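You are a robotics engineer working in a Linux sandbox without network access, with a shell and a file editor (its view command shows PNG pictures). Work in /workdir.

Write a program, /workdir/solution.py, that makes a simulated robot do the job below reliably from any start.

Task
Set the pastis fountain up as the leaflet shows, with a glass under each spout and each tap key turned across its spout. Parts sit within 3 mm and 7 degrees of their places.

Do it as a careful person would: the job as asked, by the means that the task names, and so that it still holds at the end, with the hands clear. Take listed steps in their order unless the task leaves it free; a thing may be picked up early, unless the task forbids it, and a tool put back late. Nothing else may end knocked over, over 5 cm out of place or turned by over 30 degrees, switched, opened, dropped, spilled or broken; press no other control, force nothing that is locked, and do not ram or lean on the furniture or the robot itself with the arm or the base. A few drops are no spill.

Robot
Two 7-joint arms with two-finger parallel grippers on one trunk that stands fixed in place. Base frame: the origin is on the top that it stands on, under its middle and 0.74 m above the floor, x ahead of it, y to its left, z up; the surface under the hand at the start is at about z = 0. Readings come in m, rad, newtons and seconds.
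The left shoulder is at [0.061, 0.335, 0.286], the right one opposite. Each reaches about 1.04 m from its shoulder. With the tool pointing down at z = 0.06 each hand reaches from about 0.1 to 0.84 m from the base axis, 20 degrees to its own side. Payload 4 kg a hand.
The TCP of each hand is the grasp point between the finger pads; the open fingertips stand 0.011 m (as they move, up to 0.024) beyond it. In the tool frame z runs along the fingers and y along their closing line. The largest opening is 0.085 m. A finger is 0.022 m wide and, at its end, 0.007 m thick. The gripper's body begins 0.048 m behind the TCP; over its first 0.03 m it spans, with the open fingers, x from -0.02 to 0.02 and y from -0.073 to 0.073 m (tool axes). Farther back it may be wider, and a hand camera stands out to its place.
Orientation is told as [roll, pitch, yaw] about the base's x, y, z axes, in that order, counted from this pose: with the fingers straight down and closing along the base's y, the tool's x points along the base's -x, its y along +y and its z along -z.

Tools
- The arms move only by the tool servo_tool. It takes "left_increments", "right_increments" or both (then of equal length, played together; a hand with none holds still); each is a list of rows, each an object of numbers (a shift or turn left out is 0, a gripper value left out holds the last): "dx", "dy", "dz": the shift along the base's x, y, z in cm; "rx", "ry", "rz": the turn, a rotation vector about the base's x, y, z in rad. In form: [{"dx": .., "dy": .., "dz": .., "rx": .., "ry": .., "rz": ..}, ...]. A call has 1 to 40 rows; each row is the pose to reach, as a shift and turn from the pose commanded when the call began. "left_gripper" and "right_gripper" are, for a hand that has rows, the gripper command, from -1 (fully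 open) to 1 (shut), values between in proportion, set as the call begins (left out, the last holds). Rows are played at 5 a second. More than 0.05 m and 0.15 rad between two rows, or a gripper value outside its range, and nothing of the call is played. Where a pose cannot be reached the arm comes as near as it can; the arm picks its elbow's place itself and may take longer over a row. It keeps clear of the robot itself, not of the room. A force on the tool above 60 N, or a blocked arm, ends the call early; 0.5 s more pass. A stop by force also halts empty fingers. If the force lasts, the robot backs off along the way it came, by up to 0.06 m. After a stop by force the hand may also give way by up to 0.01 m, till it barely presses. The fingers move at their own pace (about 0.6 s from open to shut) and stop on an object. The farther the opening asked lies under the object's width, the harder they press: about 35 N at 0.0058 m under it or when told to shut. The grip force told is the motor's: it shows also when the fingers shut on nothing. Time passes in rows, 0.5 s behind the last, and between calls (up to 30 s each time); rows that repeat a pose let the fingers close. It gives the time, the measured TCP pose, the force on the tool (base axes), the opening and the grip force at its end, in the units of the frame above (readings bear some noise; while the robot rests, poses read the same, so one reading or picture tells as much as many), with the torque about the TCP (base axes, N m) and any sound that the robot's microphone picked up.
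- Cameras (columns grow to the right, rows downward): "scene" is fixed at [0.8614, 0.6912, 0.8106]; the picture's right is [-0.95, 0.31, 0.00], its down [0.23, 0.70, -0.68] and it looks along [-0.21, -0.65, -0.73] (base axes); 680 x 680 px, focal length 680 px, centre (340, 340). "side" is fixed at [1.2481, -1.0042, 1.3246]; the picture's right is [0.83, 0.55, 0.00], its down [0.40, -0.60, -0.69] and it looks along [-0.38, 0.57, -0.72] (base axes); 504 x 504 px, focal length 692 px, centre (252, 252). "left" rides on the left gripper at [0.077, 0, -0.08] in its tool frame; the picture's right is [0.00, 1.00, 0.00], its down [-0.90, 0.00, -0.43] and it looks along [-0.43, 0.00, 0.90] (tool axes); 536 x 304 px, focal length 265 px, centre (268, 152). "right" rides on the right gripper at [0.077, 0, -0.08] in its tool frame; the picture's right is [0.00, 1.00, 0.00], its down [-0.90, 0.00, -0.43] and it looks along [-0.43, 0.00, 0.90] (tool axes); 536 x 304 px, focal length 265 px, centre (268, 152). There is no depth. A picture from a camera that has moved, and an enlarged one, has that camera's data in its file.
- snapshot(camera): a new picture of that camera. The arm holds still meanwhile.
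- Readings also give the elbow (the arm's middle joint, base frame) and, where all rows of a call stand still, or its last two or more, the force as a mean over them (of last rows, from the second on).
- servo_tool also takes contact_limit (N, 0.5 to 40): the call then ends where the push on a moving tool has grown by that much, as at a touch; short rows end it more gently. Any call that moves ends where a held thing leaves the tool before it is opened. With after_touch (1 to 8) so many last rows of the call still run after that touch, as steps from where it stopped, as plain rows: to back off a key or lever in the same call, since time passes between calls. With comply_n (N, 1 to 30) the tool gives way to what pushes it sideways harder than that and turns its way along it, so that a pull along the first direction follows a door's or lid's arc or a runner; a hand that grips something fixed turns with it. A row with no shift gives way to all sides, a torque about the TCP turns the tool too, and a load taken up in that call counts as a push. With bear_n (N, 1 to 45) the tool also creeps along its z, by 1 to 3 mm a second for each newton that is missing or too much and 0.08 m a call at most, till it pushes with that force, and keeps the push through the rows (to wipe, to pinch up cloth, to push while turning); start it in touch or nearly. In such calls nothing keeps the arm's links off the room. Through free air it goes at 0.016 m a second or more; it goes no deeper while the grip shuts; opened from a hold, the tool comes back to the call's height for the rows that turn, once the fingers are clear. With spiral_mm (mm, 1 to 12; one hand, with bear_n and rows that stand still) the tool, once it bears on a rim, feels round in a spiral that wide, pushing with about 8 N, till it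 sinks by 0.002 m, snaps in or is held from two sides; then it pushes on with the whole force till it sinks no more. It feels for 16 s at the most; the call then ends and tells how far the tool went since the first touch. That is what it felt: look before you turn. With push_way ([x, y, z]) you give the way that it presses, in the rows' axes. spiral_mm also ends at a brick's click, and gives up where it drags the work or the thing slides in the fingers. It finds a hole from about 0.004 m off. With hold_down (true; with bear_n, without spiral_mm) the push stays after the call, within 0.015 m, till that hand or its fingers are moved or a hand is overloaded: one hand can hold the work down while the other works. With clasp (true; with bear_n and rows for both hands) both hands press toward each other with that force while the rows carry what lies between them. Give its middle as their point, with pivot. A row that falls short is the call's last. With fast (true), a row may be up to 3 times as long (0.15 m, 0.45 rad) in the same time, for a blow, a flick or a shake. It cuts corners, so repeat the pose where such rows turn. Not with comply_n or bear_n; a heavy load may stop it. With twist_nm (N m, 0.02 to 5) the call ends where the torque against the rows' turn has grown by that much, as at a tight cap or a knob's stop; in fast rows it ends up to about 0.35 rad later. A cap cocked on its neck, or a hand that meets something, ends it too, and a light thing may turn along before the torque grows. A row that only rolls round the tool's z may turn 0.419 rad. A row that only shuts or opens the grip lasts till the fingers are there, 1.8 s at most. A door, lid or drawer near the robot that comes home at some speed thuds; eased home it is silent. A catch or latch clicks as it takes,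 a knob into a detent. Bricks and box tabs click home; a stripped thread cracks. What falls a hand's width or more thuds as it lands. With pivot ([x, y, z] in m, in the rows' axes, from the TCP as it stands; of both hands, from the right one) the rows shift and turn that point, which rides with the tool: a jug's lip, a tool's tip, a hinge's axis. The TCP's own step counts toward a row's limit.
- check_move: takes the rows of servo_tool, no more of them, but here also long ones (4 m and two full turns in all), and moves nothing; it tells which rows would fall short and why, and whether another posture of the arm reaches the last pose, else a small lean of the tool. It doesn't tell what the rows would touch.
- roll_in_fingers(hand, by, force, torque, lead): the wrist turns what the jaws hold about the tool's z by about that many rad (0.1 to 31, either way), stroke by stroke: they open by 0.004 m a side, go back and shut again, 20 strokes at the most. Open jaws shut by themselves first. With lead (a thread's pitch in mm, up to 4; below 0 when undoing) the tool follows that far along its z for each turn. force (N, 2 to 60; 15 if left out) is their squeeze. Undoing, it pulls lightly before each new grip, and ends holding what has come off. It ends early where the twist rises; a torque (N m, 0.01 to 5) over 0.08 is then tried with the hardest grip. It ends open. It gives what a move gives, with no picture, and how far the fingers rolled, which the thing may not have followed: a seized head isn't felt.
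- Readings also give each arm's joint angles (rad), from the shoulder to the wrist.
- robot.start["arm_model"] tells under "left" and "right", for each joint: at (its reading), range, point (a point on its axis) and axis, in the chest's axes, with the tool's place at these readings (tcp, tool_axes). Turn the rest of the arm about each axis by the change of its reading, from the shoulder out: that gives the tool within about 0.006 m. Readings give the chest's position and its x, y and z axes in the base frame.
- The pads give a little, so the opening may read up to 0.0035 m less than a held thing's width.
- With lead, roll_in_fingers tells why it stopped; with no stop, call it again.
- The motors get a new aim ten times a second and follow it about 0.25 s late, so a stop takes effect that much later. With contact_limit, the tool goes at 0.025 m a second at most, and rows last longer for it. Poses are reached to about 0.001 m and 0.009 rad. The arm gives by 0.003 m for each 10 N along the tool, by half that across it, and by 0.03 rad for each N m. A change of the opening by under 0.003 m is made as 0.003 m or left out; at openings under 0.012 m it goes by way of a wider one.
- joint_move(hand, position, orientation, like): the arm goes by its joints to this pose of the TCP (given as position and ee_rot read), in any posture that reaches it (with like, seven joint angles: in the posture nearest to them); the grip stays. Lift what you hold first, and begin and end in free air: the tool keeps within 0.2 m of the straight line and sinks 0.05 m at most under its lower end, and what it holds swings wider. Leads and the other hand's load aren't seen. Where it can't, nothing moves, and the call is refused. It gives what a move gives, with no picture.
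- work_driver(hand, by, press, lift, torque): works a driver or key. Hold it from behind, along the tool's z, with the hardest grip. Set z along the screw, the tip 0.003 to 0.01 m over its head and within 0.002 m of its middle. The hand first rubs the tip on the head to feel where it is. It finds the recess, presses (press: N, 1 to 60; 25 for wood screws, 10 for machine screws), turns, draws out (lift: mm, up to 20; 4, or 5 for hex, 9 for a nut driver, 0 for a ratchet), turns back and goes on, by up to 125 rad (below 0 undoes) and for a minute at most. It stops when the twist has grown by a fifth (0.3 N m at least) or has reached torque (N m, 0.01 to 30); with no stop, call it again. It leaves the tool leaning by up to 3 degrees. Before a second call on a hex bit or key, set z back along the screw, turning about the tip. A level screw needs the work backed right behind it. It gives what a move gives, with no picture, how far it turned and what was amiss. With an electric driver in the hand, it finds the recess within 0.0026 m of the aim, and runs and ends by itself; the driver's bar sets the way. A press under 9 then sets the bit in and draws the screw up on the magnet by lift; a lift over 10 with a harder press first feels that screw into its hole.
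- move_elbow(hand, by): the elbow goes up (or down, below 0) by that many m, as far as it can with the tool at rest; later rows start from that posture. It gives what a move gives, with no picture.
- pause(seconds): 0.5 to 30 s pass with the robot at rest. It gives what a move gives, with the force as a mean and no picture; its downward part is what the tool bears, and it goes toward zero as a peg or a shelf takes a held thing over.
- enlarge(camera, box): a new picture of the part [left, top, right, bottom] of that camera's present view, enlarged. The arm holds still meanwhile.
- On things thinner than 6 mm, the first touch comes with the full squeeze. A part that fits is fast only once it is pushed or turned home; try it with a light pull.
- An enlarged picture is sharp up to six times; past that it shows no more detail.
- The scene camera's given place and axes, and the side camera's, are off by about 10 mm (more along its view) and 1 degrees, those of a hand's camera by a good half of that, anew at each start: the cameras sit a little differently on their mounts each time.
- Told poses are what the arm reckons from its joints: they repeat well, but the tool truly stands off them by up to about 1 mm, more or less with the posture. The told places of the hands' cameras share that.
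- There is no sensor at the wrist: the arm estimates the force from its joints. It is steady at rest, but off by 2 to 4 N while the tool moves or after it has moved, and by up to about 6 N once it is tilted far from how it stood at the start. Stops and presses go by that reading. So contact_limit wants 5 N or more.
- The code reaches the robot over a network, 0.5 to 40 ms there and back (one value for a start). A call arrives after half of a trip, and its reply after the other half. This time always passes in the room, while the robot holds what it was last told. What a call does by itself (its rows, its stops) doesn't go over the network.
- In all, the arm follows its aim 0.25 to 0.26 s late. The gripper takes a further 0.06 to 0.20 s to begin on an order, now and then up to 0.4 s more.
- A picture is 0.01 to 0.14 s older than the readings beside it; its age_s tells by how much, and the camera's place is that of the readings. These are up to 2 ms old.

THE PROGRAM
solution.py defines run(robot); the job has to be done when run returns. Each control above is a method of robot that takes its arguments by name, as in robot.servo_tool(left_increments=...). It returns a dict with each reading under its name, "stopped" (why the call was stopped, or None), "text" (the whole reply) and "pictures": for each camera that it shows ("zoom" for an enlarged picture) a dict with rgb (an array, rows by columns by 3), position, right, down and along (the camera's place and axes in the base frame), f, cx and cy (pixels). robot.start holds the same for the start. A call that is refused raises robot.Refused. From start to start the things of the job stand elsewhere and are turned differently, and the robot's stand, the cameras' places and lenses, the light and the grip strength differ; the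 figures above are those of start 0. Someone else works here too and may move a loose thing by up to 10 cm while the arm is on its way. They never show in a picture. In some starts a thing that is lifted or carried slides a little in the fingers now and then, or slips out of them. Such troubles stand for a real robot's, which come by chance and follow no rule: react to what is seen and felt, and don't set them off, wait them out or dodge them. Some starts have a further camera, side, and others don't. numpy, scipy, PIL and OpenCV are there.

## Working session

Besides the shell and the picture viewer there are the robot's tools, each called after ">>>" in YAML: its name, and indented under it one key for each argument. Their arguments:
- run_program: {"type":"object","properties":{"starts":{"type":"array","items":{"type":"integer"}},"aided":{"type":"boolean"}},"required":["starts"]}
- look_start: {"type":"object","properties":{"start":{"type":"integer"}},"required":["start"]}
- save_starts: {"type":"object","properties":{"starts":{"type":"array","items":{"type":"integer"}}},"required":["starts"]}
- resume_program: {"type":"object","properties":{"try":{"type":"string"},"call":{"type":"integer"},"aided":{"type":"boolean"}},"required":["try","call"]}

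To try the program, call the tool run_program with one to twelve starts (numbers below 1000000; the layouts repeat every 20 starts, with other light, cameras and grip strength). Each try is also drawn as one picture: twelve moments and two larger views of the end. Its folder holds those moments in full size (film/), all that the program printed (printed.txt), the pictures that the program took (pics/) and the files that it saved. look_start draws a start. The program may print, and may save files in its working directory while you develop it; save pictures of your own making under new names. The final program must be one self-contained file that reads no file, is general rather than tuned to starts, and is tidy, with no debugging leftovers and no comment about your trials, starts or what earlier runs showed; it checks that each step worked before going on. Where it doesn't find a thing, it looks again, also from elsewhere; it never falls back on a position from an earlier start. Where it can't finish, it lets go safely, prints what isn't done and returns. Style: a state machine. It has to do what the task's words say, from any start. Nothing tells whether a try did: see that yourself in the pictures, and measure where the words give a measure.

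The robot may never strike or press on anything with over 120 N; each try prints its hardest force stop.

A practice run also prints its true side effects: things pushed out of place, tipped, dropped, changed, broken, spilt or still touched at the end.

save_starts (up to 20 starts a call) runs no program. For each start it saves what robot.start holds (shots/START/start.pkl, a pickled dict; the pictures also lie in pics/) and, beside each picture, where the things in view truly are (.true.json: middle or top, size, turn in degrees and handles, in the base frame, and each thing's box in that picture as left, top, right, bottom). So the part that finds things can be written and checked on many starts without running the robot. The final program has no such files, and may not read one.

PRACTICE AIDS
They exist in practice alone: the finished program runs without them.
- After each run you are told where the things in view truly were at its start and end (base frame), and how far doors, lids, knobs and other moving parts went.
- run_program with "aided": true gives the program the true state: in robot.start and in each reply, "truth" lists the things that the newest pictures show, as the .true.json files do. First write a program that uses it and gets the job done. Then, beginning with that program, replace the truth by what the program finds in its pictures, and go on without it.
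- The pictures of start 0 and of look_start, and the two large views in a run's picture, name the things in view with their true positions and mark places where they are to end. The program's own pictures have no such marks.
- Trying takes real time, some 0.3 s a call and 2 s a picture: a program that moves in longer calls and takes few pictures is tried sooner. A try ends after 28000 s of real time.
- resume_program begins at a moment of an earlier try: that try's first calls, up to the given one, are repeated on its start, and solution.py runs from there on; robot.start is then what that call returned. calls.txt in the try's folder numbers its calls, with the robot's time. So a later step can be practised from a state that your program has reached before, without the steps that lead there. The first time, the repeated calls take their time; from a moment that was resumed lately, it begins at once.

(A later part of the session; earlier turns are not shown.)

>>> run_program:
  starts: [4,5,6,7,8,9,10,12,13,14,15,16]
  aided: true

```text
start 4: the program ran to its end; ended at 1052 s after 526 calls; force stops 0; side effects: none; picture: runs/009_start4/film.png
truly, at the start (base frame, m): fountain foot middle [0.609, 0.053, 0.021], turned 92.0 degrees; fountain stem middle [0.687, -0.153, 0.063], turned 93.0 degrees; pastis glass middle [0.449, 0.414, 0.049], turned 96.0 degrees; pastis glass middle [0.696, -0.331, 0.049], turned 93.0 degrees; pastis glass middle [0.692, -0.241, 0.049], turned 93.0 degrees; pastis glass middle [0.539, 0.424, 0.049], turned 96.0 degrees; tap crown middle [0.546, -0.198, 0.035], turned 93.0 degrees; tap key middle [0.658, 0.441, 0.033], turned 96.0 degrees; tap key middle [0.613, -0.33, 0.033], turned 93.0 degrees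; tap key middle [0.553, -0.333, 0.033], turned 93.0 degrees; tap key middle [0.634, 0.379, 0.033], turned 96.0 degrees; red seal middle [0.483, -0.327, 0.025], turned 93.0 degrees; glass globe middle [0.489, 0.283, 0.067], turned 96.0 degrees; ice strainer middle [0.604, 0.26, 0.033], turned 96.0 degrees; fountain lid middle [0.677, 0.312, 0.03], turned 96.0 degrees; fountain leaflet middle [0.299, -0.123, 0.133], turned 94.0 degrees
truly, at the end (base frame, m): fountain foot middle [0.609, 0.053, 0.021], turned 92.0 degrees; fountain stem middle [0.609, 0.053, 0.071], turned 92.0 degrees; pastis glass middle [0.663, 0.112, 0.053], turned 96.0 degrees; pastis glass middle [0.554, -0.005, 0.053], turned 93.0 degrees; pastis glass middle [0.668, -0.002, 0.053], turned 93.0 degrees; pastis glass middle [0.55, 0.108, 0.053], turned 97.0 degrees; tap crown middle [0.608, 0.053, 0.131], turned 94.0 degrees; tap key middle [0.562, 0.093, 0.135], turned 48.0 degrees; tap key middle [0.569, 0.008, 0.135], turned 140.0 degrees; tap key middle [0.654, 0.015, 0.135], turned 48.0 degrees; tap key middle [0.647, 0.098, 0.135], turned 139.0 degrees; red seal middle [0.608, 0.053, 0.136], turned 93.0 degrees; glass globe middle [0.608, 0.054, 0.193], turned 96.0 degrees; ice strainer middle [0.608, 0.054, 0.241], turned 97.0 degrees; fountain lid middle [0.608, 0.054, 0.271], turned 96.0 degrees; dark fountain parts board middle [0.563, 0.336, 0.015], turned 96.0 degrees
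e 0.62 [0.6062 0.0529 0.1685] 67.4 moved [ 0.28  0.3  -0.09] [-0.  -0.1  0. ] truth [0.608, 0.054, 0.223] [0.168, 0.279] 96.0 0 err [-1.8 -1.1  0.5]
[484 t990.1] miss [0.0592 0.171  0.025 ]
[485 t994.0] insert False gap 0.327 [-0.4 -2.1 -1.5] [-0.2501  0.4436  0.327 ]
[488 t996.1] verify globe 0.69 [0.6063 0.0531 0.1378] 4.2 moved [-0.32  0.15 -0.15] [-0.   0.1 -0. ] truth [0.608, 0.054, 0.193] [0.138, 0.248] 96.0 0 err [-1.7 -0.9 -0.2]
[490 t999.7] examine strainer 1.16 [0.6017 0.2591 0.012 ] 0.0 truth [0.603, 0.26, 0.033] [0.012, 0.053] 96.0 0 err [-1.3 -0.9 -0. ]
[492 t1000.9] examine strainer 1.16 [0.6017 0.259  0.0119] 0.0 truth [0.603, 0.26, 0.033] [0.012, 0.053] 96.0 0 err [-1.3 -1.  -0.1]
[497 t1006.2] load strainer 0.89 [0.6006 0.2597 0.037 ] 67.4 moved [-1.13  0.61 -0.29] [ 0.1  0.1 -0. ] truth [0.602, 0.26, 0.058] [0.037, 0.078] 96.0 0 err [-1.4 -0.3  0. ]
[499 t1011.4] sight globe 0.72 [0.6062 0.0533 0.1379] 4.2 truth [0.608, 0.054, 0.193] [0.138, 0.248] 96.0 0 err [-1.8 -0.7 -0.1]
[501 t1013.0] load strainer 0.9 [0.6069 0.0529 0.2633] 67.8 moved [-0.01 -0.02  0.03] [ 0.1  0.1 -0. ] truth [0.608, 0.054, 0.284] [0.263, 0.305] 97.0 0 err [-1.1 -1.1  0.3]
[502 t1015.0] miss [-0.0821 -0.5029  0.092 ]
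[503 t1021.1] insert False gap -0.008 [-0.2 -1.1 -2.4] [ 0.1179 -0.3029 -0.008 ]
[506 t1023.1] verify strainer 0.87 [0.6061 0.053  0.2198] 4.2 moved [-0.15 -0.34 -0.06] [0.1 0.2 0. ] truth [0.608, 0.054, 0.241] [0.22, 0.261] 97.0 0 err [-1.9 -1.  -0.2]
[508 t1027.7] examine lid 1.14 [0.6751 0.3117 0.012 ] 0.0 truth [0.676, 0.312, 0.03] [0.012, 0.047] 96.0 0 err [-0.9 -0.3  0. ]
[510 t1028.9] examine lid 1.07 [0.6751 0.3116 0.0121] 0.0 truth [0.676, 0.312, 0.03] [0.012, 0.047] 96.0 0 err [-0.9 -0.4  0.1]
[515 t1034.4] load lid 0.84 [0.6737 0.3117 0.0378] 67.6 moved [-1.49 -0.36  0.99] [-0.7  0.1 -0. ] truth [0.675, 0.312, 0.054] [0.037, 0.072] 97.0 0 err [-1.3 -0.3  0.8]
[518 t1040.7] sight strainer 0.9 [0.6063 0.0528 0.2199] 4.2 truth [0.608, 0.054, 0.241] [0.22, 0.261] 97.0 0 err [-1.7 -1.2 -0.1]
[520 t1042.2] load lid 0.79 [0.6069 0.0521 0.2757] 67.2 moved [ 0.21 -0.4  -0.08] [ 1.  -0.3 -0. ] truth [0.608, 0.053, 0.292] [0.274, 0.31] 96.0 1 err [-1.1 -0.9  1.7]
[521 t1044.2] miss [ 0.2816 -0.0092 -0.0747]
[522 t1046.7] insert False gap 1.1226 [ 0.3 -0.4  1.3] [ 0.1181 -0.2223  1.1226]
[525 t1048.7] verify lid 0.82 [0.6063 0.0531 0.2536] 4.2 moved [0.05 0.33 0.76] [ 0.5 -0.  -0. ] truth [0.608, 0.054, 0.271] [0.253, 0.288] 96.0 0 err [-1.7 -0.9  0.6]

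start 5: the program did not end by itself; ended at 30087 s after 15888 calls; force stops 0; side effects: none; picture: runs/009_start5/film.png
truly, at the start (base frame, m): fountain foot middle [0.572, 0.052, 0.021], turned 97.0 degrees; fountain stem middle [0.69, -0.145, 0.063], turned 89.0 degrees; pastis glass middle [0.479, 0.442, 0.049], turned 91.0 degrees; pastis glass middle [0.687, -0.323, 0.049], turned 89.0 degrees; pastis glass middle [0.689, -0.233, 0.049], turned 89.0 degrees; pastis glass middle [0.569, 0.442, 0.049], turned 91.0 degrees; tap crown middle [0.547, -0.181, 0.035], turned 89.0 degrees; tap key middle [0.689, 0.449, 0.033], turned 91.0 degrees; tap key middle [0.604, -0.317, 0.033], turned 89.0 degrees; tap key middle [0.544, -0.316, 0.033], turned 89.0 degrees; tap key middle [0.659, 0.388, 0.033], turned 91.0 degrees; red seal middle [0.475, -0.305, 0.025], turned 89.0 degrees; glass globe middle [0.505, 0.307, 0.067], turned 91.0 degrees; ice strainer middle [0.618, 0.273, 0.033], turned 91.0 degrees; fountain lid middle [0.695, 0.318, 0.03], turned 91.0 degrees; pale fountain parts board middle [0.586, -0.232, 0.015], turned 89.0 degrees
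truly, at the end (base frame, m): fountain foot middle [0.572, 0.052, 0.021], turned 97.0 degrees; fountain stem middle [0.572, 0.052, 0.071], turned 97.0 degrees; pastis glass middle [0.479, 0.442, 0.049], turned 91.0 degrees; pastis glass middle [0.687, -0.323, 0.049], turned 89.0 degrees; pastis glass middle [0.689, -0.233, 0.049], turned 89.0 degrees; pastis glass middle [0.569, 0.442, 0.049], turned 91.0 degrees; tap crown middle [0.547, -0.181, 0.035], turned 89.0 degrees; tap key middle [0.689, 0.449, 0.033], turned 91.0 degrees; tap key middle [0.604, -0.317, 0.033], turned 89.0 degrees; tap key middle [0.544, -0.316, 0.033], turned 89.0 degrees; tap key middle [0.659, 0.388, 0.033], turned 91.0 degrees; red seal middle [0.475, -0.305, 0.025], turned 89.0 degrees; glass globe middle [0.505, 0.307, 0.067], turned 91.0 degrees; ice strainer middle [0.618, 0.273, 0.033], turned 91.0 degrees; fountain lid middle [0.695, 0.318, 0.03], turned 91.0 degrees; dark fountain parts board middle [0.585, 0.353, 0.015], turned 91.0 degrees
rr [  31.8 -288.   -12. ]
[15837 t29980.2] candidate glass 0.6011
[15838 t29980.2] examine glass 0.8 [0.7135 0.1821 0.012 ] -0.0 truth [0.569, 0.442, 0.049] [0.012, 0.086] 91.0 0 err [ 144.5 -259.9    0. ]
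[15840 t29986.6] examine glass -0.05 [0.7065 0.1892 0.012 ] -0.0 truth [0.569, 0.442, 0.049] [0.012, 0.086] 91.0 0 err [ 137.5 -252.8    0. ]
the glass is not where it was
[15844 t29995.5] candidate glass 0.9727
[15845 t29995.5] examine glass 0.83 [0.6266 0.1172 0.012 ] 0.0 truth [0.569, 0.442, 0.049] [0.012, 0.086] 91.0 0 err [  57.6 -324.8   -0. ]
[15847 t30000.9] examine glass 0.18 [0.6263 0.1174 0.012 ] -0.0 truth [0.569, 0.442, 0.049] [0.012, 0.086] 91.0 0 err [  57.3 -324.6    0. ]
the glass is not where it was
[15851 t30009.7] candidate glass 0.519
[15852 t30009.7] examine glass 0.4 [0.516  0.2794 0.012 ] -0.0 truth [0.479, 0.442, 0.049] [0.012, 0.086] 91.0 0 err [  37.  -162.6   -0. ]
[15856 t30021.8] candidate glass 0.6877
[15857 t30021.8] examine glass 0.0 [ 0.5998  0.1551 -0.    ] 0.0 truth [0.569, 0.442, 0.049] [0.012, 0.086] 91.0 0 err [  30.8 -286.9  -12. ]
[15857 t30021.8] candidate glass 0.5736
[15858 t30021.8] examine glass 0.0 [0.5933 0.1627 0.012 ] 0.0 truth [0.569, 0.442, 0.049] [0.012, 0.086] 91.0 0 err [  24.3 -279.3   -0. ]
[15858 t30021.8] candidate glass 0.569
[15859 t30021.8] examine glass 0.94 [0.6658 0.1827 0.012 ] 0.0 truth [0.569, 0.442, 0.049] [0.012, 0.086] 91.0 0 err [  96.8 -259.3    0. ]
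[15861 t30027.4] examine glass -0.07 [0.6624 0.1892 0.012 ] -0.0 truth [0.569, 0.442, 0.049] [0.012, 0.086] 91.0 0 err [  93.4 -252.8   -0. ]
the glass is not where it was
[15869 t30047.7] candidate glass 0.7008
[15870 t30047.7] examine glass 0.0 [ 0.601  0.154 -0.   ] 0.0 truth [0.569, 0.442, 0.049] [0.012, 0.086] 91.0 0 err [  32. -288.  -12.]
[15870 t30047.7] candidate glass 0.6112
[15871 t30047.7] examine glass 0.85 [0.7124 0.1827 0.012 ] 0.0 truth [0.569, 0.442, 0.049] [0.012, 0.086] 91.0 0 err [ 143.4 -259.3   -0. ]
[15873 t30053.3] examine glass -0.06 [0.7052 0.1746 0.012 ] -0.0 truth [0.569, 0.442, 0.049] [0.012, 0.086] 91.0 0 err [ 136.2 -267.4   -0. ]
the glass is not where it was
[15877 t30062.2] candidate glass 1.0814
[15878 t30062.2] examine glass 0.91 [0.626  0.1172 0.    ] -0.0 truth [0.569, 0.442, 0.049] [0.012, 0.086] 91.0 0 err [  57.  -324.8  -12. ]
[15880 t30066.3] examine glass 0.35 [0.6258 0.1173 0.    ] -0.0 truth [0.569, 0.442, 0.049] [0.012, 0.086] 91.0 0 err [  56.8 -324.7  -12. ]
the glass is not where it was

start 6: the program ran to its end; ended at 506 s after 321 calls; force stops 0; side effects: none; picture: runs/009_start6/film.png
truly, at the start (base frame, m): fountain foot middle [0.554, 0.041, 0.021], turned 91.0 degrees; fountain stem middle [0.691, -0.137, 0.063], turned 91.0 degrees; pastis glass middle [0.472, 0.424, 0.049], turned 86.0 degrees; pastis glass middle [0.694, -0.315, 0.049], turned 91.0 degrees; pastis glass middle [0.693, -0.225, 0.049], turned 91.0 degrees; pastis glass middle [0.562, 0.418, 0.049], turned 86.0 degrees; tap crown middle [0.549, -0.177, 0.035], turned 91.0 degrees; tap key middle [0.682, 0.415, 0.033], turned 86.0 degrees; tap key middle [0.611, -0.311, 0.033], turned 91.0 degrees; tap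 key middle [0.551, -0.312, 0.033], turned 91.0 degrees; tap key middle [0.648, 0.358, 0.033], turned 86.0 degrees; red seal middle [0.481, -0.303, 0.025], turned 91.0 degrees; glass globe middle [0.488, 0.287, 0.067], turned 86.0 degrees; ice strainer middle [0.598, 0.245, 0.033], turned 86.0 degrees; fountain lid middle [0.678, 0.284, 0.03], turned 86.0 degrees; fountain leaflet middle [0.303, -0.16, 0.133], turned 92.0 degrees
truly, at the end (base frame, m): fountain foot middle [0.554, 0.041, 0.021], turned 91.0 degrees; fountain stem middle [0.554, 0.04, 0.071], turned 91.0 degrees; pastis glass middle [0.497, 0.096, 0.053], turned 86.0 degrees; pastis glass middle [0.498, -0.017, 0.053], turned 91.0 degrees; pastis glass middle [0.611, -0.016, 0.053], turned 91.0 degrees; pastis glass middle [0.61, 0.098, 0.053], turned 109.0 degrees; tap crown middle [0.554, 0.04, 0.131], turned 92.0 degrees; tap key middle [0.51, 0.081, 0.135], turned 46.0 degrees; tap key middle [0.597, -0.001, 0.135], turned 46.0 degrees; tap key middle [0.512, -0.004, 0.135], turned 138.0 degrees; tap key middle [0.595, 0.083, 0.135], turned 136.0 degrees; red seal middle [0.554, 0.04, 0.136], turned 91.0 degrees; glass globe middle [0.554, 0.04, 0.193], turned 87.0 degrees; ice strainer middle [0.554, 0.039, 0.241], turned 86.0 degrees; fountain lid middle [0.554, 0.039, 0.271], turned 86.0 degrees; dark fountain parts board middle [0.57, 0.327, 0.015], turned 86.0 degrees
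4 [0.5527 0.0385 0.1377] 1.7 moved [ 0.05  0.18 -0.29] [-0.   0.1  0. ] truth [0.554, 0.04, 0.193] [0.138, 0.248] 87.0 0 err [-1.3 -1.5 -0.3]
[278 t441.5] examine strainer 1.13 [0.5956 0.2441 0.0119] 0.0 truth [0.597, 0.246, 0.033] [0.012, 0.053] 86.0 0 err [-1.4 -1.9 -0.1]
[280 t442.7] examine strainer 1.11 [0.5955 0.2444 0.0118] 0.0 truth [0.597, 0.246, 0.033] [0.012, 0.053] 86.0 0 err [-1.5 -1.6 -0.2]
[285 t448.7] load strainer 0.86 [0.595  0.2448 0.0362] 67.5 moved [-0.49  0.32 -0.26] [-0.   0.1 -0. ] truth [0.597, 0.246, 0.057] [0.037, 0.078] 86.0 0 err [-2.  -1.2 -0.8]
[287 t453.8] sight globe 0.68 [0.5529 0.0383 0.1379] 1.7 truth [0.554, 0.04, 0.193] [0.138, 0.248] 87.0 0 err [-1.1 -1.7 -0.1]
[289 t455.4] load strainer 0.84 [0.5523 0.0382 0.2628] 67.6 moved [-0.4   0.08 -0.28] [-0.   0.1 -0. ] truth [0.554, 0.039, 0.284] [0.263, 0.304] 86.0 0 err [-1.7 -0.8 -0.2]
[290 t457.4] miss [-0.0367  0.6369 -0.4731]
[291 t458.3] miss [ 0.0633 -0.8631 -0.6731]
[292 t459.2] miss [-0.2367  0.8369  0.2269]
[293 t460.1] miss [ 0.1633 -0.7631 -0.6731]
[294 t461.0] miss [-0.2367  0.7369 -0.1731]
[295 t461.9] miss [-0.0367 -0.8631 -0.9731]
[296 t462.8] miss [ 0.6633  0.2369 -0.2731]
[297 t463.7] miss [ 0.0633  0.3369 -0.1731]
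[298 t469.8] insert False gap -0.4731 [-0.9  0.1 -1.7] [-0.3367 -0.2631 -0.4731]
[301 t471.8] verify strainer 0.84 [0.5526 0.0378 0.2194] 1.7 moved [-0.3  -0.53 -0.49] [-0.1  0.2  0. ] truth [0.554, 0.039, 0.241] [0.22, 0.261] 86.0 0 err [-1.4 -1.2 -0.6]
[303 t476.4] examine lid 1.09 [0.6762 0.2837 0.012 ] 0.0 truth [0.678, 0.285, 0.03] [0.012, 0.047] 86.0 0 err [-1.8 -1.3 -0. ]
[305 t477.6] examine lid 1.02 [0.6761 0.2838 0.012 ] 0.0 truth [0.678, 0.285, 0.03] [0.012, 0.047] 86.0 0 err [-1.9 -1.2 -0. ]
[310 t487.4] load lid 0.79 [0.6757 0.2836 0.0388] 67.6 moved [-0.76 -0.26  0.71] [-0.2  0.4 -0. ] truth [0.677, 0.285, 0.056] [0.038, 0.073] 87.0 0 err [-1.3 -1.4  0.8]
[313 t493.7] sight strainer 0.79 [0.5529 0.0379 0.2199] 1.7 truth [0.554, 0.039, 0.241] [0.22, 0.261] 86.0 0 err [-1.1 -1.1 -0.1]
[315 t495.2] load lid 0.77 [0.553  0.038  0.2758] 67.1 moved [ 0.16 -0.09  0.08] [0.2 0.4 0. ] truth [0.555, 0.039, 0.293] [0.275, 0.311] 86.0 0 err [-2.  -1.   0.8]
[316 t497.2] miss [-0.3374  0.4399  0.325 ]
[317 t499.9] insert False gap 0.3255 [-1.8  0.2  1.9] [0.4489 0.2036 0.3255]
[320 t502.1] verify lid 0.77 [0.5525 0.0381 0.2535] 1.7 moved [-0.41  0.22  0.69] [ 0.6 -0.  -0. ] truth [0.554, 0.039, 0.271] [0.253, 0.288] 86.0 0 err [-1.5 -0.9  0.5]

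start 7: the program did not end by itself; ended at 19301 s after 10489 calls; force stops 0; side effects: none; picture: runs/009_start7/film.png
truly, at the start (base frame, m): fountain foot middle [0.566, 0.044, 0.021], turned 84.0 degrees; fountain stem middle [0.689, -0.162, 0.063], turned 91.0 degrees; pastis glass middle [0.445, 0.433, 0.049], turned 84.0 degrees; pastis glass middle [0.691, -0.34, 0.049], turned 91.0 degrees; pastis glass middle [0.69, -0.25, 0.049], turned 91.0 degrees; pastis glass middle [0.534, 0.423, 0.049], turned 84.0 degrees; tap crown middle [0.546, -0.201, 0.035], turned 91.0 degrees; tap key middle [0.654, 0.415, 0.033], turned 84.0 degrees; tap key middle [0.608, -0.336, 0.033], turned 91.0 degrees; tap key middle [0.548, -0.336, 0.033], turned 91.0 degrees; tap key middle [0.618, 0.358, 0.033], turned 84.0 degrees; red seal middle [0.478, -0.327, 0.025], turned 91.0 degrees; glass globe middle [0.455, 0.296, 0.067], turned 84.0 degrees; ice strainer middle [0.562, 0.249, 0.033], turned 84.0 degrees; fountain lid middle [0.645, 0.284, 0.03], turned 84.0 degrees; fountain leaflet middle [0.278, -0.144, 0.133], turned 97.0 degrees
truly, at the end (base frame, m): fountain foot middle [0.566, 0.044, 0.021], turned 84.0 degrees; fountain stem middle [0.566, 0.043, 0.071], turned 84.0 degrees; pastis glass middle [0.445, 0.433, 0.049], turned 84.0 degrees; pastis glass middle [0.691, -0.34, 0.049], turned 91.0 degrees; pastis glass middle [0.69, -0.25, 0.049], turned 91.0 degrees; pastis glass middle [0.534, 0.423, 0.049], turned 84.0 degrees; tap crown middle [0.546, -0.201, 0.035], turned 91.0 degrees; tap key middle [0.654, 0.415, 0.033], turned 84.0 degrees; tap key middle [0.608, -0.336, 0.033], turned 91.0 degrees; tap key middle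 [0.548, -0.336, 0.033], turned 91.0 degrees; tap key middle [0.618, 0.358, 0.033], turned 84.0 degrees; red seal middle [0.478, -0.327, 0.025], turned 91.0 degrees; glass globe middle [0.455, 0.296, 0.067], turned 84.0 degrees; ice strainer middle [0.562, 0.249, 0.033], turned 84.0 degrees; fountain lid middle [0.645, 0.284, 0.03], turned 84.0 degrees; dark fountain parts board middle [0.539, 0.332, 0.015], turned 84.0 degrees
as
[10439 t19127.6] candidate glass 0.6819
[10440 t19127.6] examine glass 0.0 [ 0.5991  0.1359 -0.    ] 0.0 truth [0.534, 0.423, 0.049] [0.012, 0.086] 84.0 0 err [  65.1 -287.1  -12. ]
[10440 t19127.6] candidate glass 0.6557
[10441 t19127.6] examine glass 0.63 [ 0.69    0.1766 -0.    ] -0.0 truth [0.534, 0.423, 0.049] [0.012, 0.086] 84.0 0 err [ 156.  -246.4  -12. ]
[10443 t19133.9] examine glass 0.1 [0.6907 0.1803 0.    ] -0.0 truth [0.534, 0.423, 0.049] [0.012, 0.086] 84.0 0 err [ 156.7 -242.7  -12. ]
the glass is not where it was
[10447 t19142.0] candidate glass 0.7458
[10448 t19142.0] examine glass 0.18 [ 0.6291  0.1008 -0.    ] -0.0 truth [0.534, 0.423, 0.049] [0.012, 0.086] 84.0 0 err [  95.1 -322.2  -12. ]
[10452 t19154.2] candidate glass 0.718
[10453 t19154.2] examine glass 0.0 [ 0.5991  0.1357 -0.    ] 0.0 truth [0.534, 0.423, 0.049] [0.012, 0.086] 84.0 0 err [  65.1 -287.3  -12. ]
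[10453 t19154.2] candidate glass 0.6661
[10454 t19154.2] examine glass 0.0 [0.5979 0.1383 0.012 ] -0.0 truth [0.534, 0.423, 0.049] [0.012, 0.086] 84.0 0 err [  63.9 -284.7   -0. ]
[10454 t19154.2] candidate glass 0.6409
[10455 t19154.2] examine glass 0.57 [ 0.7129  0.1767 -0.    ] -0.0 truth [0.534, 0.423, 0.049] [0.012, 0.086] 84.0 0 err [ 178.9 -246.3  -12. ]
[10457 t19170.1] examine glass 0.02 [ 0.7054  0.1695 -0.    ] -0.0 truth [0.534, 0.423, 0.049] [0.012, 0.086] 84.0 0 err [ 171.4 -253.5  -12. ]
the glass is not where it was
[10465 t19189.1] candidate glass 0.6886
[10466 t19189.1] examine glass 0.0 [ 0.6007  0.1345 -0.    ] 0.0 truth [0.534, 0.423, 0.049] [0.012, 0.086] 84.0 0 err [  66.7 -288.5  -12. ]
[10466 t19189.1] candidate glass 0.6486
[10467 t19189.1] examine glass 0.62 [0.6819 0.1775 0.012 ] 0.0 truth [0.534, 0.423, 0.049] [0.012, 0.086] 84.0 0 err [ 147.9 -245.5    0. ]
[10469 t19195.7] examine glass 0.15 [0.6894 0.1855 0.012 ] -0.0 truth [0.534, 0.423, 0.049] [0.012, 0.086] 84.0 0 err [ 155.4 -237.5   -0. ]
the glass is not where it was
[10477 t19220.7] candidate glass 0.6891
[10478 t19220.7] examine glass 0.0 [0.5984 0.1358 0.    ] 0.0 truth [0.534, 0.423, 0.049] [0.012, 0.086] 84.0 0 err [  64.4 -287.2  -12. ]
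[10478 t19220.7] candidate glass 0.6592
[10479 t19220.7] examine glass 0.63 [0.6847 0.1776 0.012 ] -0.0 truth [0.534, 0.423, 0.049] [0.012, 0.086] 84.0 0 err [ 150.7 -245.4   -0. ]
[10481 t19268.6] examine glass 0.13 [0.69  0.173 0.012] -0.0 truth [0.534, 0.423, 0.049] [0.012, 0.086] 84.0 0 err [ 156. -250.    0.]
the glass is not where it was

start 8: the program ran to its end; ended at 532 s after 352 calls; force stops 0; side effects: none; picture: runs/009_start8/film.png
truly, at the start (base frame, m): fountain foot middle [0.606, 0.047, 0.021], turned 80.0 degrees; fountain stem middle [0.697, -0.151, 0.063], turned 89.0 degrees; pastis glass middle [0.486, 0.438, 0.049], turned 91.0 degrees; pastis glass middle [0.694, -0.329, 0.049], turned 89.0 degrees; pastis glass middle [0.695, -0.239, 0.049], turned 89.0 degrees; pastis glass middle [0.576, 0.44, 0.049], turned 91.0 degrees; tap crown middle [0.554, -0.186, 0.035], turned 89.0 degrees; tap key middle [0.696, 0.448, 0.033], turned 91.0 degrees; tap key middle [0.611, -0.322, 0.033], turned 89.0 degrees; tap key middle [0.551, -0.321, 0.033], turned 89.0 degrees; tap key middle [0.667, 0.387, 0.033], turned 91.0 degrees; red seal middle [0.481, -0.31, 0.025], turned 89.0 degrees; glass globe middle [0.514, 0.304, 0.067], turned 91.0 degrees; ice strainer middle [0.627, 0.271, 0.033], turned 91.0 degrees; fountain lid middle [0.704, 0.317, 0.03], turned 91.0 degrees; pale fountain parts board middle [0.592, -0.237, 0.015], turned 89.0 degrees
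truly, at the end (base frame, m): fountain foot middle [0.606, 0.047, 0.021], turned 80.0 degrees; fountain stem middle [0.606, 0.048, 0.071], turned 80.0 degrees; pastis glass middle [0.672, 0.093, 0.053], turned 91.0 degrees; pastis glass middle [0.54, 0.001, 0.053], turned 88.0 degrees; pastis glass middle [0.652, -0.018, 0.053], turned 89.0 degrees; pastis glass middle [0.56, 0.113, 0.053], turned 113.0 degrees; tap crown middle [0.606, 0.048, 0.131], turned 81.0 degrees; tap key middle [0.57, 0.097, 0.135], turned 35.0 degrees; tap key middle [0.641, 0.0, 0.135], turned 35.0 degrees; tap key middle [0.557, 0.013, 0.135], turned 126.0 degrees; tap key middle [0.655, 0.083, 0.135], turned 127.0 degrees; red seal middle [0.606, 0.049, 0.136], turned 89.0 degrees; glass globe middle [0.606, 0.048, 0.193], turned 91.0 degrees; ice strainer middle [0.606, 0.049, 0.241], turned 102.0 degrees; fountain lid middle [0.607, 0.05, 0.271], turned 95.0 degrees; dark fountain parts board middle [0.593, 0.351, 0.015], turned 91.0 degrees
and): the held thing left the tool; the commanded pose is now the measured one
carry: the strainer has left the fingers
[305 t464.1] recover at [0.6267 0.2725 0.248 ] 0.0533 0.0
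[('ice strainer', [0.61, 0.269, 0.033], 102.0, 0)]
[('ice strainer', [0.61, 0.269, 0.033], 102.0, 0)]
[313 t471.9] candidate strainer 1.0838
[314 t471.9] examine strainer 1.15 [0.6096 0.2698 0.012 ] -0.0 truth [0.61, 0.269, 0.033] [0.012, 0.053] 102.0 0 err [-0.4  0.8 -0. ]
[316 t476.7] examine strainer 1.15 [0.6092 0.2699 0.0119] 0.0 truth [0.61, 0.269, 0.033] [0.012, 0.053] 102.0 0 err [-0.8  0.9 -0.1]
[318 t478.0] examine strainer 1.15 [0.6093 0.27   0.0118] 0.0 truth [0.61, 0.269, 0.033] [0.012, 0.053] 102.0 0 err [-0.7  1.  -0.2]
[323 t484.1] load strainer 0.9 [0.609  0.2712 0.0366] 67.5 moved [-0.46  0.53 -0.27] [ 0.2  0.  -0. ] truth [0.609, 0.27, 0.058] [0.037, 0.078] 102.0 0 err [ 0.   1.2 -0.4]
[325 t489.4] sight globe 0.72 [0.6057 0.0491 0.1379] 80.8 truth [0.606, 0.048, 0.193] [0.138, 0.248] 91.0 0 err [-0.3  1.1 -0.1]
[327 t491.0] load strainer 0.89 [0.6058 0.0493 0.2634] 67.5 moved [-0.16 -0.18  0.02] [-0.1 -0.   0. ] truth [0.606, 0.049, 0.284] [0.264, 0.305] 102.0 0 err [-0.2  0.3 -0.6]
[328 t493.0] miss [ 0.1086 -0.2988  0.0128]
[329 t499.1] insert False gap -0.1872 [-0.9 -0.2 -0.9] [ 0.4073  0.0007 -0.1872]
[332 t501.4] verify strainer 0.87 [0.606  0.0492 0.2196] 80.8 moved [ 0.29  0.18 -0.22] [-0.   0.1  0. ] truth [0.607, 0.048, 0.241] [0.22, 0.261] 102.0 0 err [-1.   1.2 -0.4]
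[334 t506.2] examine lid 1.19 [0.704  0.3179 0.012 ] 0.0 truth [0.704, 0.317, 0.03] [0.012, 0.047] 91.0 0 err [0.  0.9 0. ]
[336 t507.5] examine lid 1.09 [0.7037 0.318  0.012 ] 0.0 truth [0.704, 0.317, 0.03] [0.012, 0.047] 91.0 0 err [-0.3  1.   0. ]
[341 t512.9] load lid 0.82 [0.7024 0.3187 0.0373] 67.5 moved [-1.02  0.93  1.08] [-0.2  0.6 -0. ] truth [0.703, 0.318, 0.054] [0.035, 0.073] 92.0 2 err [-0.6  0.7  2.3]
[344 t519.8] sight strainer 0.87 [0.6061 0.049  0.2198] 80.8 truth [0.607, 0.048, 0.241] [0.22, 0.261] 102.0 0 err [-0.9  1.  -0.2]
[346 t521.4] load lid 0.47 [0.6081 0.0521 0.2772] 67.4 moved [2.08 3.25 1.32] [-0.2  0.4 -0. ] truth [0.609, 0.053, 0.293] [0.274, 0.313] 95.0 3 err [-0.9 -0.9  3.2]
[347 t523.5] miss [0.3391 0.3655 0.8021]
[348 t526.2] insert False gap 1.4254 [-0.3  0.9  3.3] [0.6381 0.1136 1.4254]
[351 t528.3] verify lid 0.79 [0.6062 0.0505 0.2538] 80.8 moved [0.09 1.52 1.  ] [ 0.4 -0.1  0. ] truth [0.607, 0.05, 0.271] [0.253, 0.288] 95.0 0 err [-0.8  0.5  0.8]

start 9: the program ran to its end; ended at 483 s after 316 calls; force stops 0; side effects: none; picture: runs/009_start9/film.png
truly, at the start (base frame, m): fountain foot middle [0.568, 0.049, 0.021], turned 87.0 degrees; fountain stem middle [0.687, -0.133, 0.063], turned 95.0 degrees; pastis glass middle [0.502, 0.431, 0.049], turned 87.0 degrees; pastis glass middle [0.702, -0.311, 0.049], turned 95.0 degrees; pastis glass middle [0.695, -0.221, 0.049], turned 95.0 degrees; pastis glass middle [0.592, 0.427, 0.049], turned 87.0 degrees; tap crown middle [0.548, -0.183, 0.035], turned 95.0 degrees; tap key middle [0.712, 0.426, 0.033], turned 87.0 degrees; tap key middle [0.619, -0.312, 0.033], turned 95.0 degrees; tap key middle [0.559, -0.317, 0.033], turned 95.0 degrees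; tap key middle [0.679, 0.367, 0.033], turned 87.0 degrees; red seal middle [0.488, -0.313, 0.025], turned 95.0 degrees; glass globe middle [0.52, 0.295, 0.067], turned 87.0 degrees; ice strainer middle [0.63, 0.255, 0.033], turned 87.0 degrees; fountain lid middle [0.71, 0.295, 0.03], turned 87.0 degrees; fountain leaflet middle [0.295, -0.163, 0.133], turned 96.0 degrees
truly, at the end (base frame, m): fountain foot middle [0.568, 0.049, 0.021], turned 87.0 degrees; fountain stem middle [0.569, 0.048, 0.071], turned 87.0 degrees; pastis glass middle [0.514, 0.108, 0.053], turned 110.0 degrees; pastis glass middle [0.509, -0.005, 0.053], turned 95.0 degrees; pastis glass middle [0.622, -0.01, 0.053], turned 95.0 degrees; pastis glass middle [0.627, 0.102, 0.053], turned 87.0 degrees; tap crown middle [0.569, 0.049, 0.131], turned 88.0 degrees; tap key middle [0.528, 0.093, 0.135], turned 42.0 degrees; tap key middle [0.61, 0.005, 0.135], turned 43.0 degrees; tap key middle [0.525, 0.008, 0.135], turned 133.0 degrees; tap key middle [0.613, 0.09, 0.135], turned 134.0 degrees; red seal middle [0.569, 0.049, 0.136], turned 95.0 degrees; glass globe middle [0.569, 0.048, 0.193], turned 87.0 degrees; ice strainer middle [0.57, 0.048, 0.241], turned 87.0 degrees; fountain lid middle [0.57, 0.047, 0.271], turned 87.0 degrees; dark fountain parts board middle [0.602, 0.336, 0.015], turned 87.0 degrees
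9] 87.0 0 err [-0.6  0.7 -0.1]
[271 t415.7] miss [-0.1721 -0.1079  0.3318]
[272 t419.9] insert False gap -0.3682 [ 1.7  0.4 -1.7] [ 0.4279 -0.5079 -0.3682]
[275 t422.1] verify globe 0.67 [0.5684 0.0487 0.1376] 88.0 moved [ 0.25 -0.49 -0.32] [-0. -0.  0.] truth [0.569, 0.048, 0.193] [0.138, 0.248] 87.0 0 err [-0.6  0.7 -0.4]
[277 t425.8] examine strainer 1.13 [0.6296 0.2548 0.0119] 0.0 truth [0.63, 0.255, 0.033] [0.012, 0.053] 87.0 0 err [-0.4 -0.2 -0.1]
[279 t427.1] examine strainer 1.16 [0.6299 0.2547 0.0119] 0.0 truth [0.63, 0.255, 0.033] [0.012, 0.053] 87.0 0 err [-0.1 -0.3 -0.1]
[284 t432.8] load strainer 0.91 [0.6289 0.2549 0.0359] 67.6 moved [-0.32  0.01 -0.2 ] [ 0.  0. -0.] truth [0.629, 0.255, 0.057] [0.036, 0.077] 87.0 0 err [-0.1 -0.1 -0.1]
[286 t438.1] sight globe 0.71 [0.5683 0.0487 0.1379] 88.0 truth [0.569, 0.048, 0.193] [0.138, 0.248] 87.0 0 err [-0.7  0.7 -0.1]
[288 t439.8] load strainer 0.89 [0.568  0.0495 0.2628] 67.5 moved [-0.28  0.4  -0.27] [-0.   0.1  0. ] truth [0.569, 0.049, 0.284] [0.263, 0.304] 87.0 0 err [-1.   0.5 -0.2]
[289 t441.8] miss [-0.0927  0.3687  0.3431]
[290 t447.9] insert False gap -0.4569 [ 1.6  1.1 -1.4] [ 0.0073 -0.2313 -0.4569]
[293 t450.0] verify strainer 0.87 [0.5687 0.0481 0.2194] 88.0 moved [ 0.34 -0.6  -0.42] [0.1 0.1 0. ] truth [0.57, 0.048, 0.241] [0.22, 0.261] 87.0 0 err [-1.3  0.1 -0.6]
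[295 t454.9] examine lid 1.17 [0.7099 0.2949 0.012 ] 0.0 truth [0.71, 0.295, 0.03] [0.012, 0.047] 87.0 0 err [-0.1 -0.1 -0. ]
[297 t456.1] examine lid 1.13 [0.7098 0.2953 0.012 ] 0.0 truth [0.71, 0.295, 0.03] [0.012, 0.047] 87.0 0 err [-0.2  0.3 -0. ]
[302 t461.6] load lid 0.88 [0.7096 0.2948 0.0378] 67.6 moved [-0.66 -0.67  0.67] [-0.6  0.1 -0. ] truth [0.71, 0.295, 0.054] [0.037, 0.072] 87.0 0 err [-0.4 -0.2  0.8]
[305 t468.0] sight strainer 0.76 [0.5688 0.048  0.2198] 88.0 truth [0.57, 0.048, 0.241] [0.22, 0.261] 87.0 0 err [-1.2 -0.  -0.2]
[307 t469.6] load lid 0.87 [0.569  0.0488 0.2755] 67.2 moved [-0.09  0.38  0.11] [-0.2  0.1 -0. ] truth [0.57, 0.048, 0.292] [0.274, 0.31] 87.0 1 err [-1.   0.8  1.5]
[308 t471.6] miss [ 0.1381 -0.6239 -0.1289]
[309 t472.6] miss [ 0.5381  0.3761 -0.3289]
[310 t473.5] miss [-0.4619  0.5761 -0.2289]
[311 t474.4] miss [ 0.1381  0.1761 -0.4289]
[312 t477.0] insert False gap 1.1711 [1.5 1.2 1.6] [-0.2619  0.1761  1.1711]
[315 t479.2] verify lid 0.83 [0.5687 0.0478 0.2533] 88.0 moved [-0.1  -0.19  0.51] [ 0.5 -0.2  0. ] truth [0.57, 0.047, 0.271] [0.253, 0.288] 87.0 0 err [-1.3  0.8  0.3]

start 10: the program ran to its end; ended at 32 s after 14 calls; force stops 0; side effects: none; picture: runs/009_start10/film.png
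truly, at the start (base frame, m): fountain foot middle [0.577, 0.036, 0.021], turned 91.0 degrees; fountain stem middle [0.698, -0.144, 0.063], turned 90.0 degrees; pastis glass middle [0.451, 0.422, 0.049], turned 94.0 degrees; pastis glass middle [0.698, -0.322, 0.049], turned 90.0 degrees; pastis glass middle [0.698, -0.232, 0.049], turned 90.0 degrees; pastis glass middle [0.541, 0.428, 0.049], turned 94.0 degrees; tap crown middle [0.555, -0.182, 0.035], turned 90.0 degrees; tap key middle [0.66, 0.441, 0.033], turned 94.0 degrees; tap key middle [0.615, -0.317, 0.033], turned 90.0 degrees; tap key middle [0.555, -0.317, 0.033], turned 90.0 degrees; tap key middle [0.635, 0.38, 0.033], turned 94.0 degrees; red seal middle [0.485, -0.307, 0.025], turned 90.0 degrees; glass globe middle [0.485, 0.289, 0.067], turned 94.0 degrees; ice strainer middle [0.599, 0.262, 0.033], turned 94.0 degrees; fountain lid middle [0.674, 0.311, 0.03], turned 94.0 degrees; pale fountain parts board middle [0.595, -0.232, 0.015], turned 90.0 degrees
truly, at the end (base frame, m): fountain foot middle [0.577, 0.036, 0.021], turned 91.0 degrees; fountain stem middle [0.698, -0.144, 0.063], turned 90.0 degrees; pastis glass middle [0.451, 0.422, 0.049], turned 94.0 degrees; pastis glass middle [0.698, -0.322, 0.049], turned 90.0 degrees; pastis glass middle [0.698, -0.232, 0.049], turned 90.0 degrees; pastis glass middle [0.541, 0.428, 0.049], turned 94.0 degrees; tap crown middle [0.555, -0.182, 0.035], turned 90.0 degrees; tap key middle [0.66, 0.441, 0.033], turned 94.0 degrees; tap key middle [0.615, -0.317, 0.033], turned 90.0 degrees; tap key middle [0.555, -0.317, 0.033], turned 90.0 degrees; tap key middle [0.635, 0.38, 0.033], turned 94.0 degrees; red seal middle [0.485, -0.307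, 0.025], turned 90.0 degrees; glass globe middle [0.485, 0.289, 0.067], turned 94.0 degrees; ice strainer middle [0.599, 0.262, 0.033], turned 94.0 degrees; fountain lid middle [0.674, 0.311, 0.03], turned 94.0 degrees; pale fountain parts board middle [0.595, -0.232, 0.015], turned 90.0 degrees
[3 t8.3] calibrate foot 0.93 [0.5767 0.0319 0.0063] 1.3 truth [0.577, 0.036, 0.021] [0.0, 0.042] 91.0 0 err [-0.3 -4.1  6.3]
[5 t10.3] calibrate foot 0.96 [0.5769 0.0321 0.0054] 1.3 truth [0.577, 0.036, 0.021] [0.0, 0.042] 91.0 0 err [-0.1 -3.9  5.4]
[7 t14.8] calibrate foot 0.94 [0.5823 0.0344 0.005 ] 1.3 truth [0.577, 0.036, 0.021] [0.0, 0.042] 91.0 0 err [ 5.3 -1.6  5. ]
[9 t19.3] calibrate foot 0.93 [0.5801 0.0397 0.0055] 1.3 truth [0.577, 0.036, 0.021] [0.0, 0.042] 91.0 0 err [3.1 3.7 5.5]
[9 t19.3] calibrated left [ 0.0021 -0.0016  0.0054] [-0.0016  0.0065  0.0012] [0.5782 0.036  0.    ] 0.0245
[13 t29.3] calibrate foot 0.93 [0.5805 0.0356 0.0014] 1.6 truth [0.577, 0.036, 0.021] [0.0, 0.042] 91.0 0 err [ 3.5 -0.4  1.4]
   |14| right hand out of reach, approached as far as the arm can: row 4 (row 4: joint 6, 7 at its end (1 is at the shoulder); short by 0.031 m and 0.0 rad)
calibrate: the right hand did not get there: out of reach
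Traceback (most recent call last):
  File "solution.py", line 1162, in run
    try: Job(Spy(robot)).run()
         ~~~~~~~~~~~~~~~~~~~^^
  File "solution.py", line 783, in run
    state = state()
  File "solution.py", line 1099, in recover
    self.debug_recover()
    ~~~~~~~~~~~~~~~~~~^^
  File "solution.py", line 1156, in debug_recover
    s.note('recover at', s.hand.pose.p, s.hand.width, s.hand.read('grasp_force'))
                         ^^^^^^^^^^^
AttributeError: 'NoneType' object has no attribute 'pose'
Traceback (most recent call last):
  File "solution.py", line 1162, in run
    try: Job(Spy(robot)).run()
         ~~~~~~~~~~~~~~~~~~~^^
  File "solution.py", line 783, in run
    state = state()
  File "solution.py", line 1099, in recover
    self.debug_recover()
    ~~~~~~~~~~~~~~~~~~^^
  File "solution.py", line 1156, in debug_recover
    s.note('recover at', s.hand.pose.p, s.hand.width, s.hand.read('grasp_force'))
                         ^^^^^^^^^^^
AttributeError: 'NoneType' object has no attribute 'pose'

start 12: the program ran to its end; ended at 928 s after 549 calls; force stops 0; side effects: none; picture: runs/009_start12/film.png
truly, at the start (base frame, m): fountain foot middle [0.608, 0.056, 0.021], turned 93.0 degrees; fountain stem middle [0.69, -0.147, 0.063], turned 92.0 degrees; pastis glass middle [0.459, 0.413, 0.049], turned 93.0 degrees; pastis glass middle [0.696, -0.325, 0.049], turned 92.0 degrees; pastis glass middle [0.693, -0.235, 0.049], turned 92.0 degrees; pastis glass middle [0.549, 0.417, 0.049], turned 93.0 degrees; tap crown middle [0.548, -0.19, 0.035], turned 92.0 degrees; tap key middle [0.668, 0.427, 0.033], turned 93.0 degrees; tap key middle [0.613, -0.323, 0.033], turned 92.0 degrees; tap key middle [0.553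, -0.325, 0.033], turned 92.0 degrees; tap key middle [0.641, 0.366, 0.033], turned 93.0 degrees; red seal middle [0.483, -0.318, 0.025], turned 92.0 degrees; glass globe middle [0.49, 0.279, 0.067], turned 93.0 degrees; ice strainer middle [0.603, 0.249, 0.033], turned 93.0 degrees; fountain lid middle [0.679, 0.297, 0.03], turned 93.0 degrees; pale fountain parts board middle [0.59, -0.239, 0.015], turned 92.0 degrees
truly, at the end (base frame, m): fountain foot middle [0.608, 0.056, 0.021], turned 93.0 degrees; fountain stem middle [0.609, 0.056, 0.071], turned 93.0 degrees; pastis glass middle [0.662, 0.115, 0.053], turned 92.0 degrees; pastis glass middle [0.555, -0.003, 0.053], turned 92.0 degrees; pastis glass middle [0.668, 0.003, 0.053], turned 92.0 degrees; pastis glass middle [0.549, 0.109, 0.053], turned 114.0 degrees; tap crown middle [0.609, 0.055, 0.131], turned 93.0 degrees; tap key middle [0.565, 0.095, 0.135], turned 49.0 degrees; tap key middle [0.654, 0.015, 0.135], turned 47.0 degrees; tap key middle [0.569, 0.01, 0.135], turned 138.0 degrees; tap key middle [0.649, 0.099, 0.135], turned 138.0 degrees; red seal middle [0.609, 0.055, 0.136], turned 92.0 degrees; glass globe middle [0.609, 0.055, 0.193], turned 93.0 degrees; ice strainer middle [0.609, 0.055, 0.241], turned 93.0 degrees; fountain lid middle [0.61, 0.055, 0.271], turned 93.0 degrees; dark fountain parts board middle [0.568, 0.328, 0.015], turned 93.0 degrees
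7] examine strainer 0.0 [0.6034 0.2463 0.012 ] -0.0 truth [0.603, 0.249, 0.033] [0.012, 0.053] 93.0 0 err [ 0.4 -2.7 -0. ]
the strainer is not where it was
[507 t868.2] candidate strainer 1.0769
[508 t868.2] examine strainer 0.66 [0.6051 0.2468 0.012 ] -0.0 truth [0.603, 0.249, 0.033] [0.012, 0.053] 93.0 0 err [ 2.1 -2.2 -0. ]
[510 t871.4] examine strainer 0.65 [0.6055 0.247  0.012 ] -0.0 truth [0.603, 0.249, 0.033] [0.012, 0.053] 93.0 0 err [ 2.5 -2.  -0. ]
[512 t872.6] examine strainer 0.64 [0.6057 0.2472 0.012 ] -0.0 truth [0.603, 0.249, 0.033] [0.012, 0.053] 93.0 0 err [ 2.7 -1.8 -0. ]
[517 t877.9] load strainer 0.88 [0.6062 0.2476 0.0354] 67.5 moved [ 0.93  0.47 -0.83] [ 0.1  0.1 -0. ] truth [0.606, 0.248, 0.057] [0.036, 0.077] 93.0 0 err [ 0.2 -0.4 -0.6]
[519 t883.0] sight globe 0.68 [0.6102 0.0544 0.1379] 3.0 truth [0.609, 0.055, 0.193] [0.138, 0.248] 93.0 0 err [ 1.2 -0.6 -0.1]
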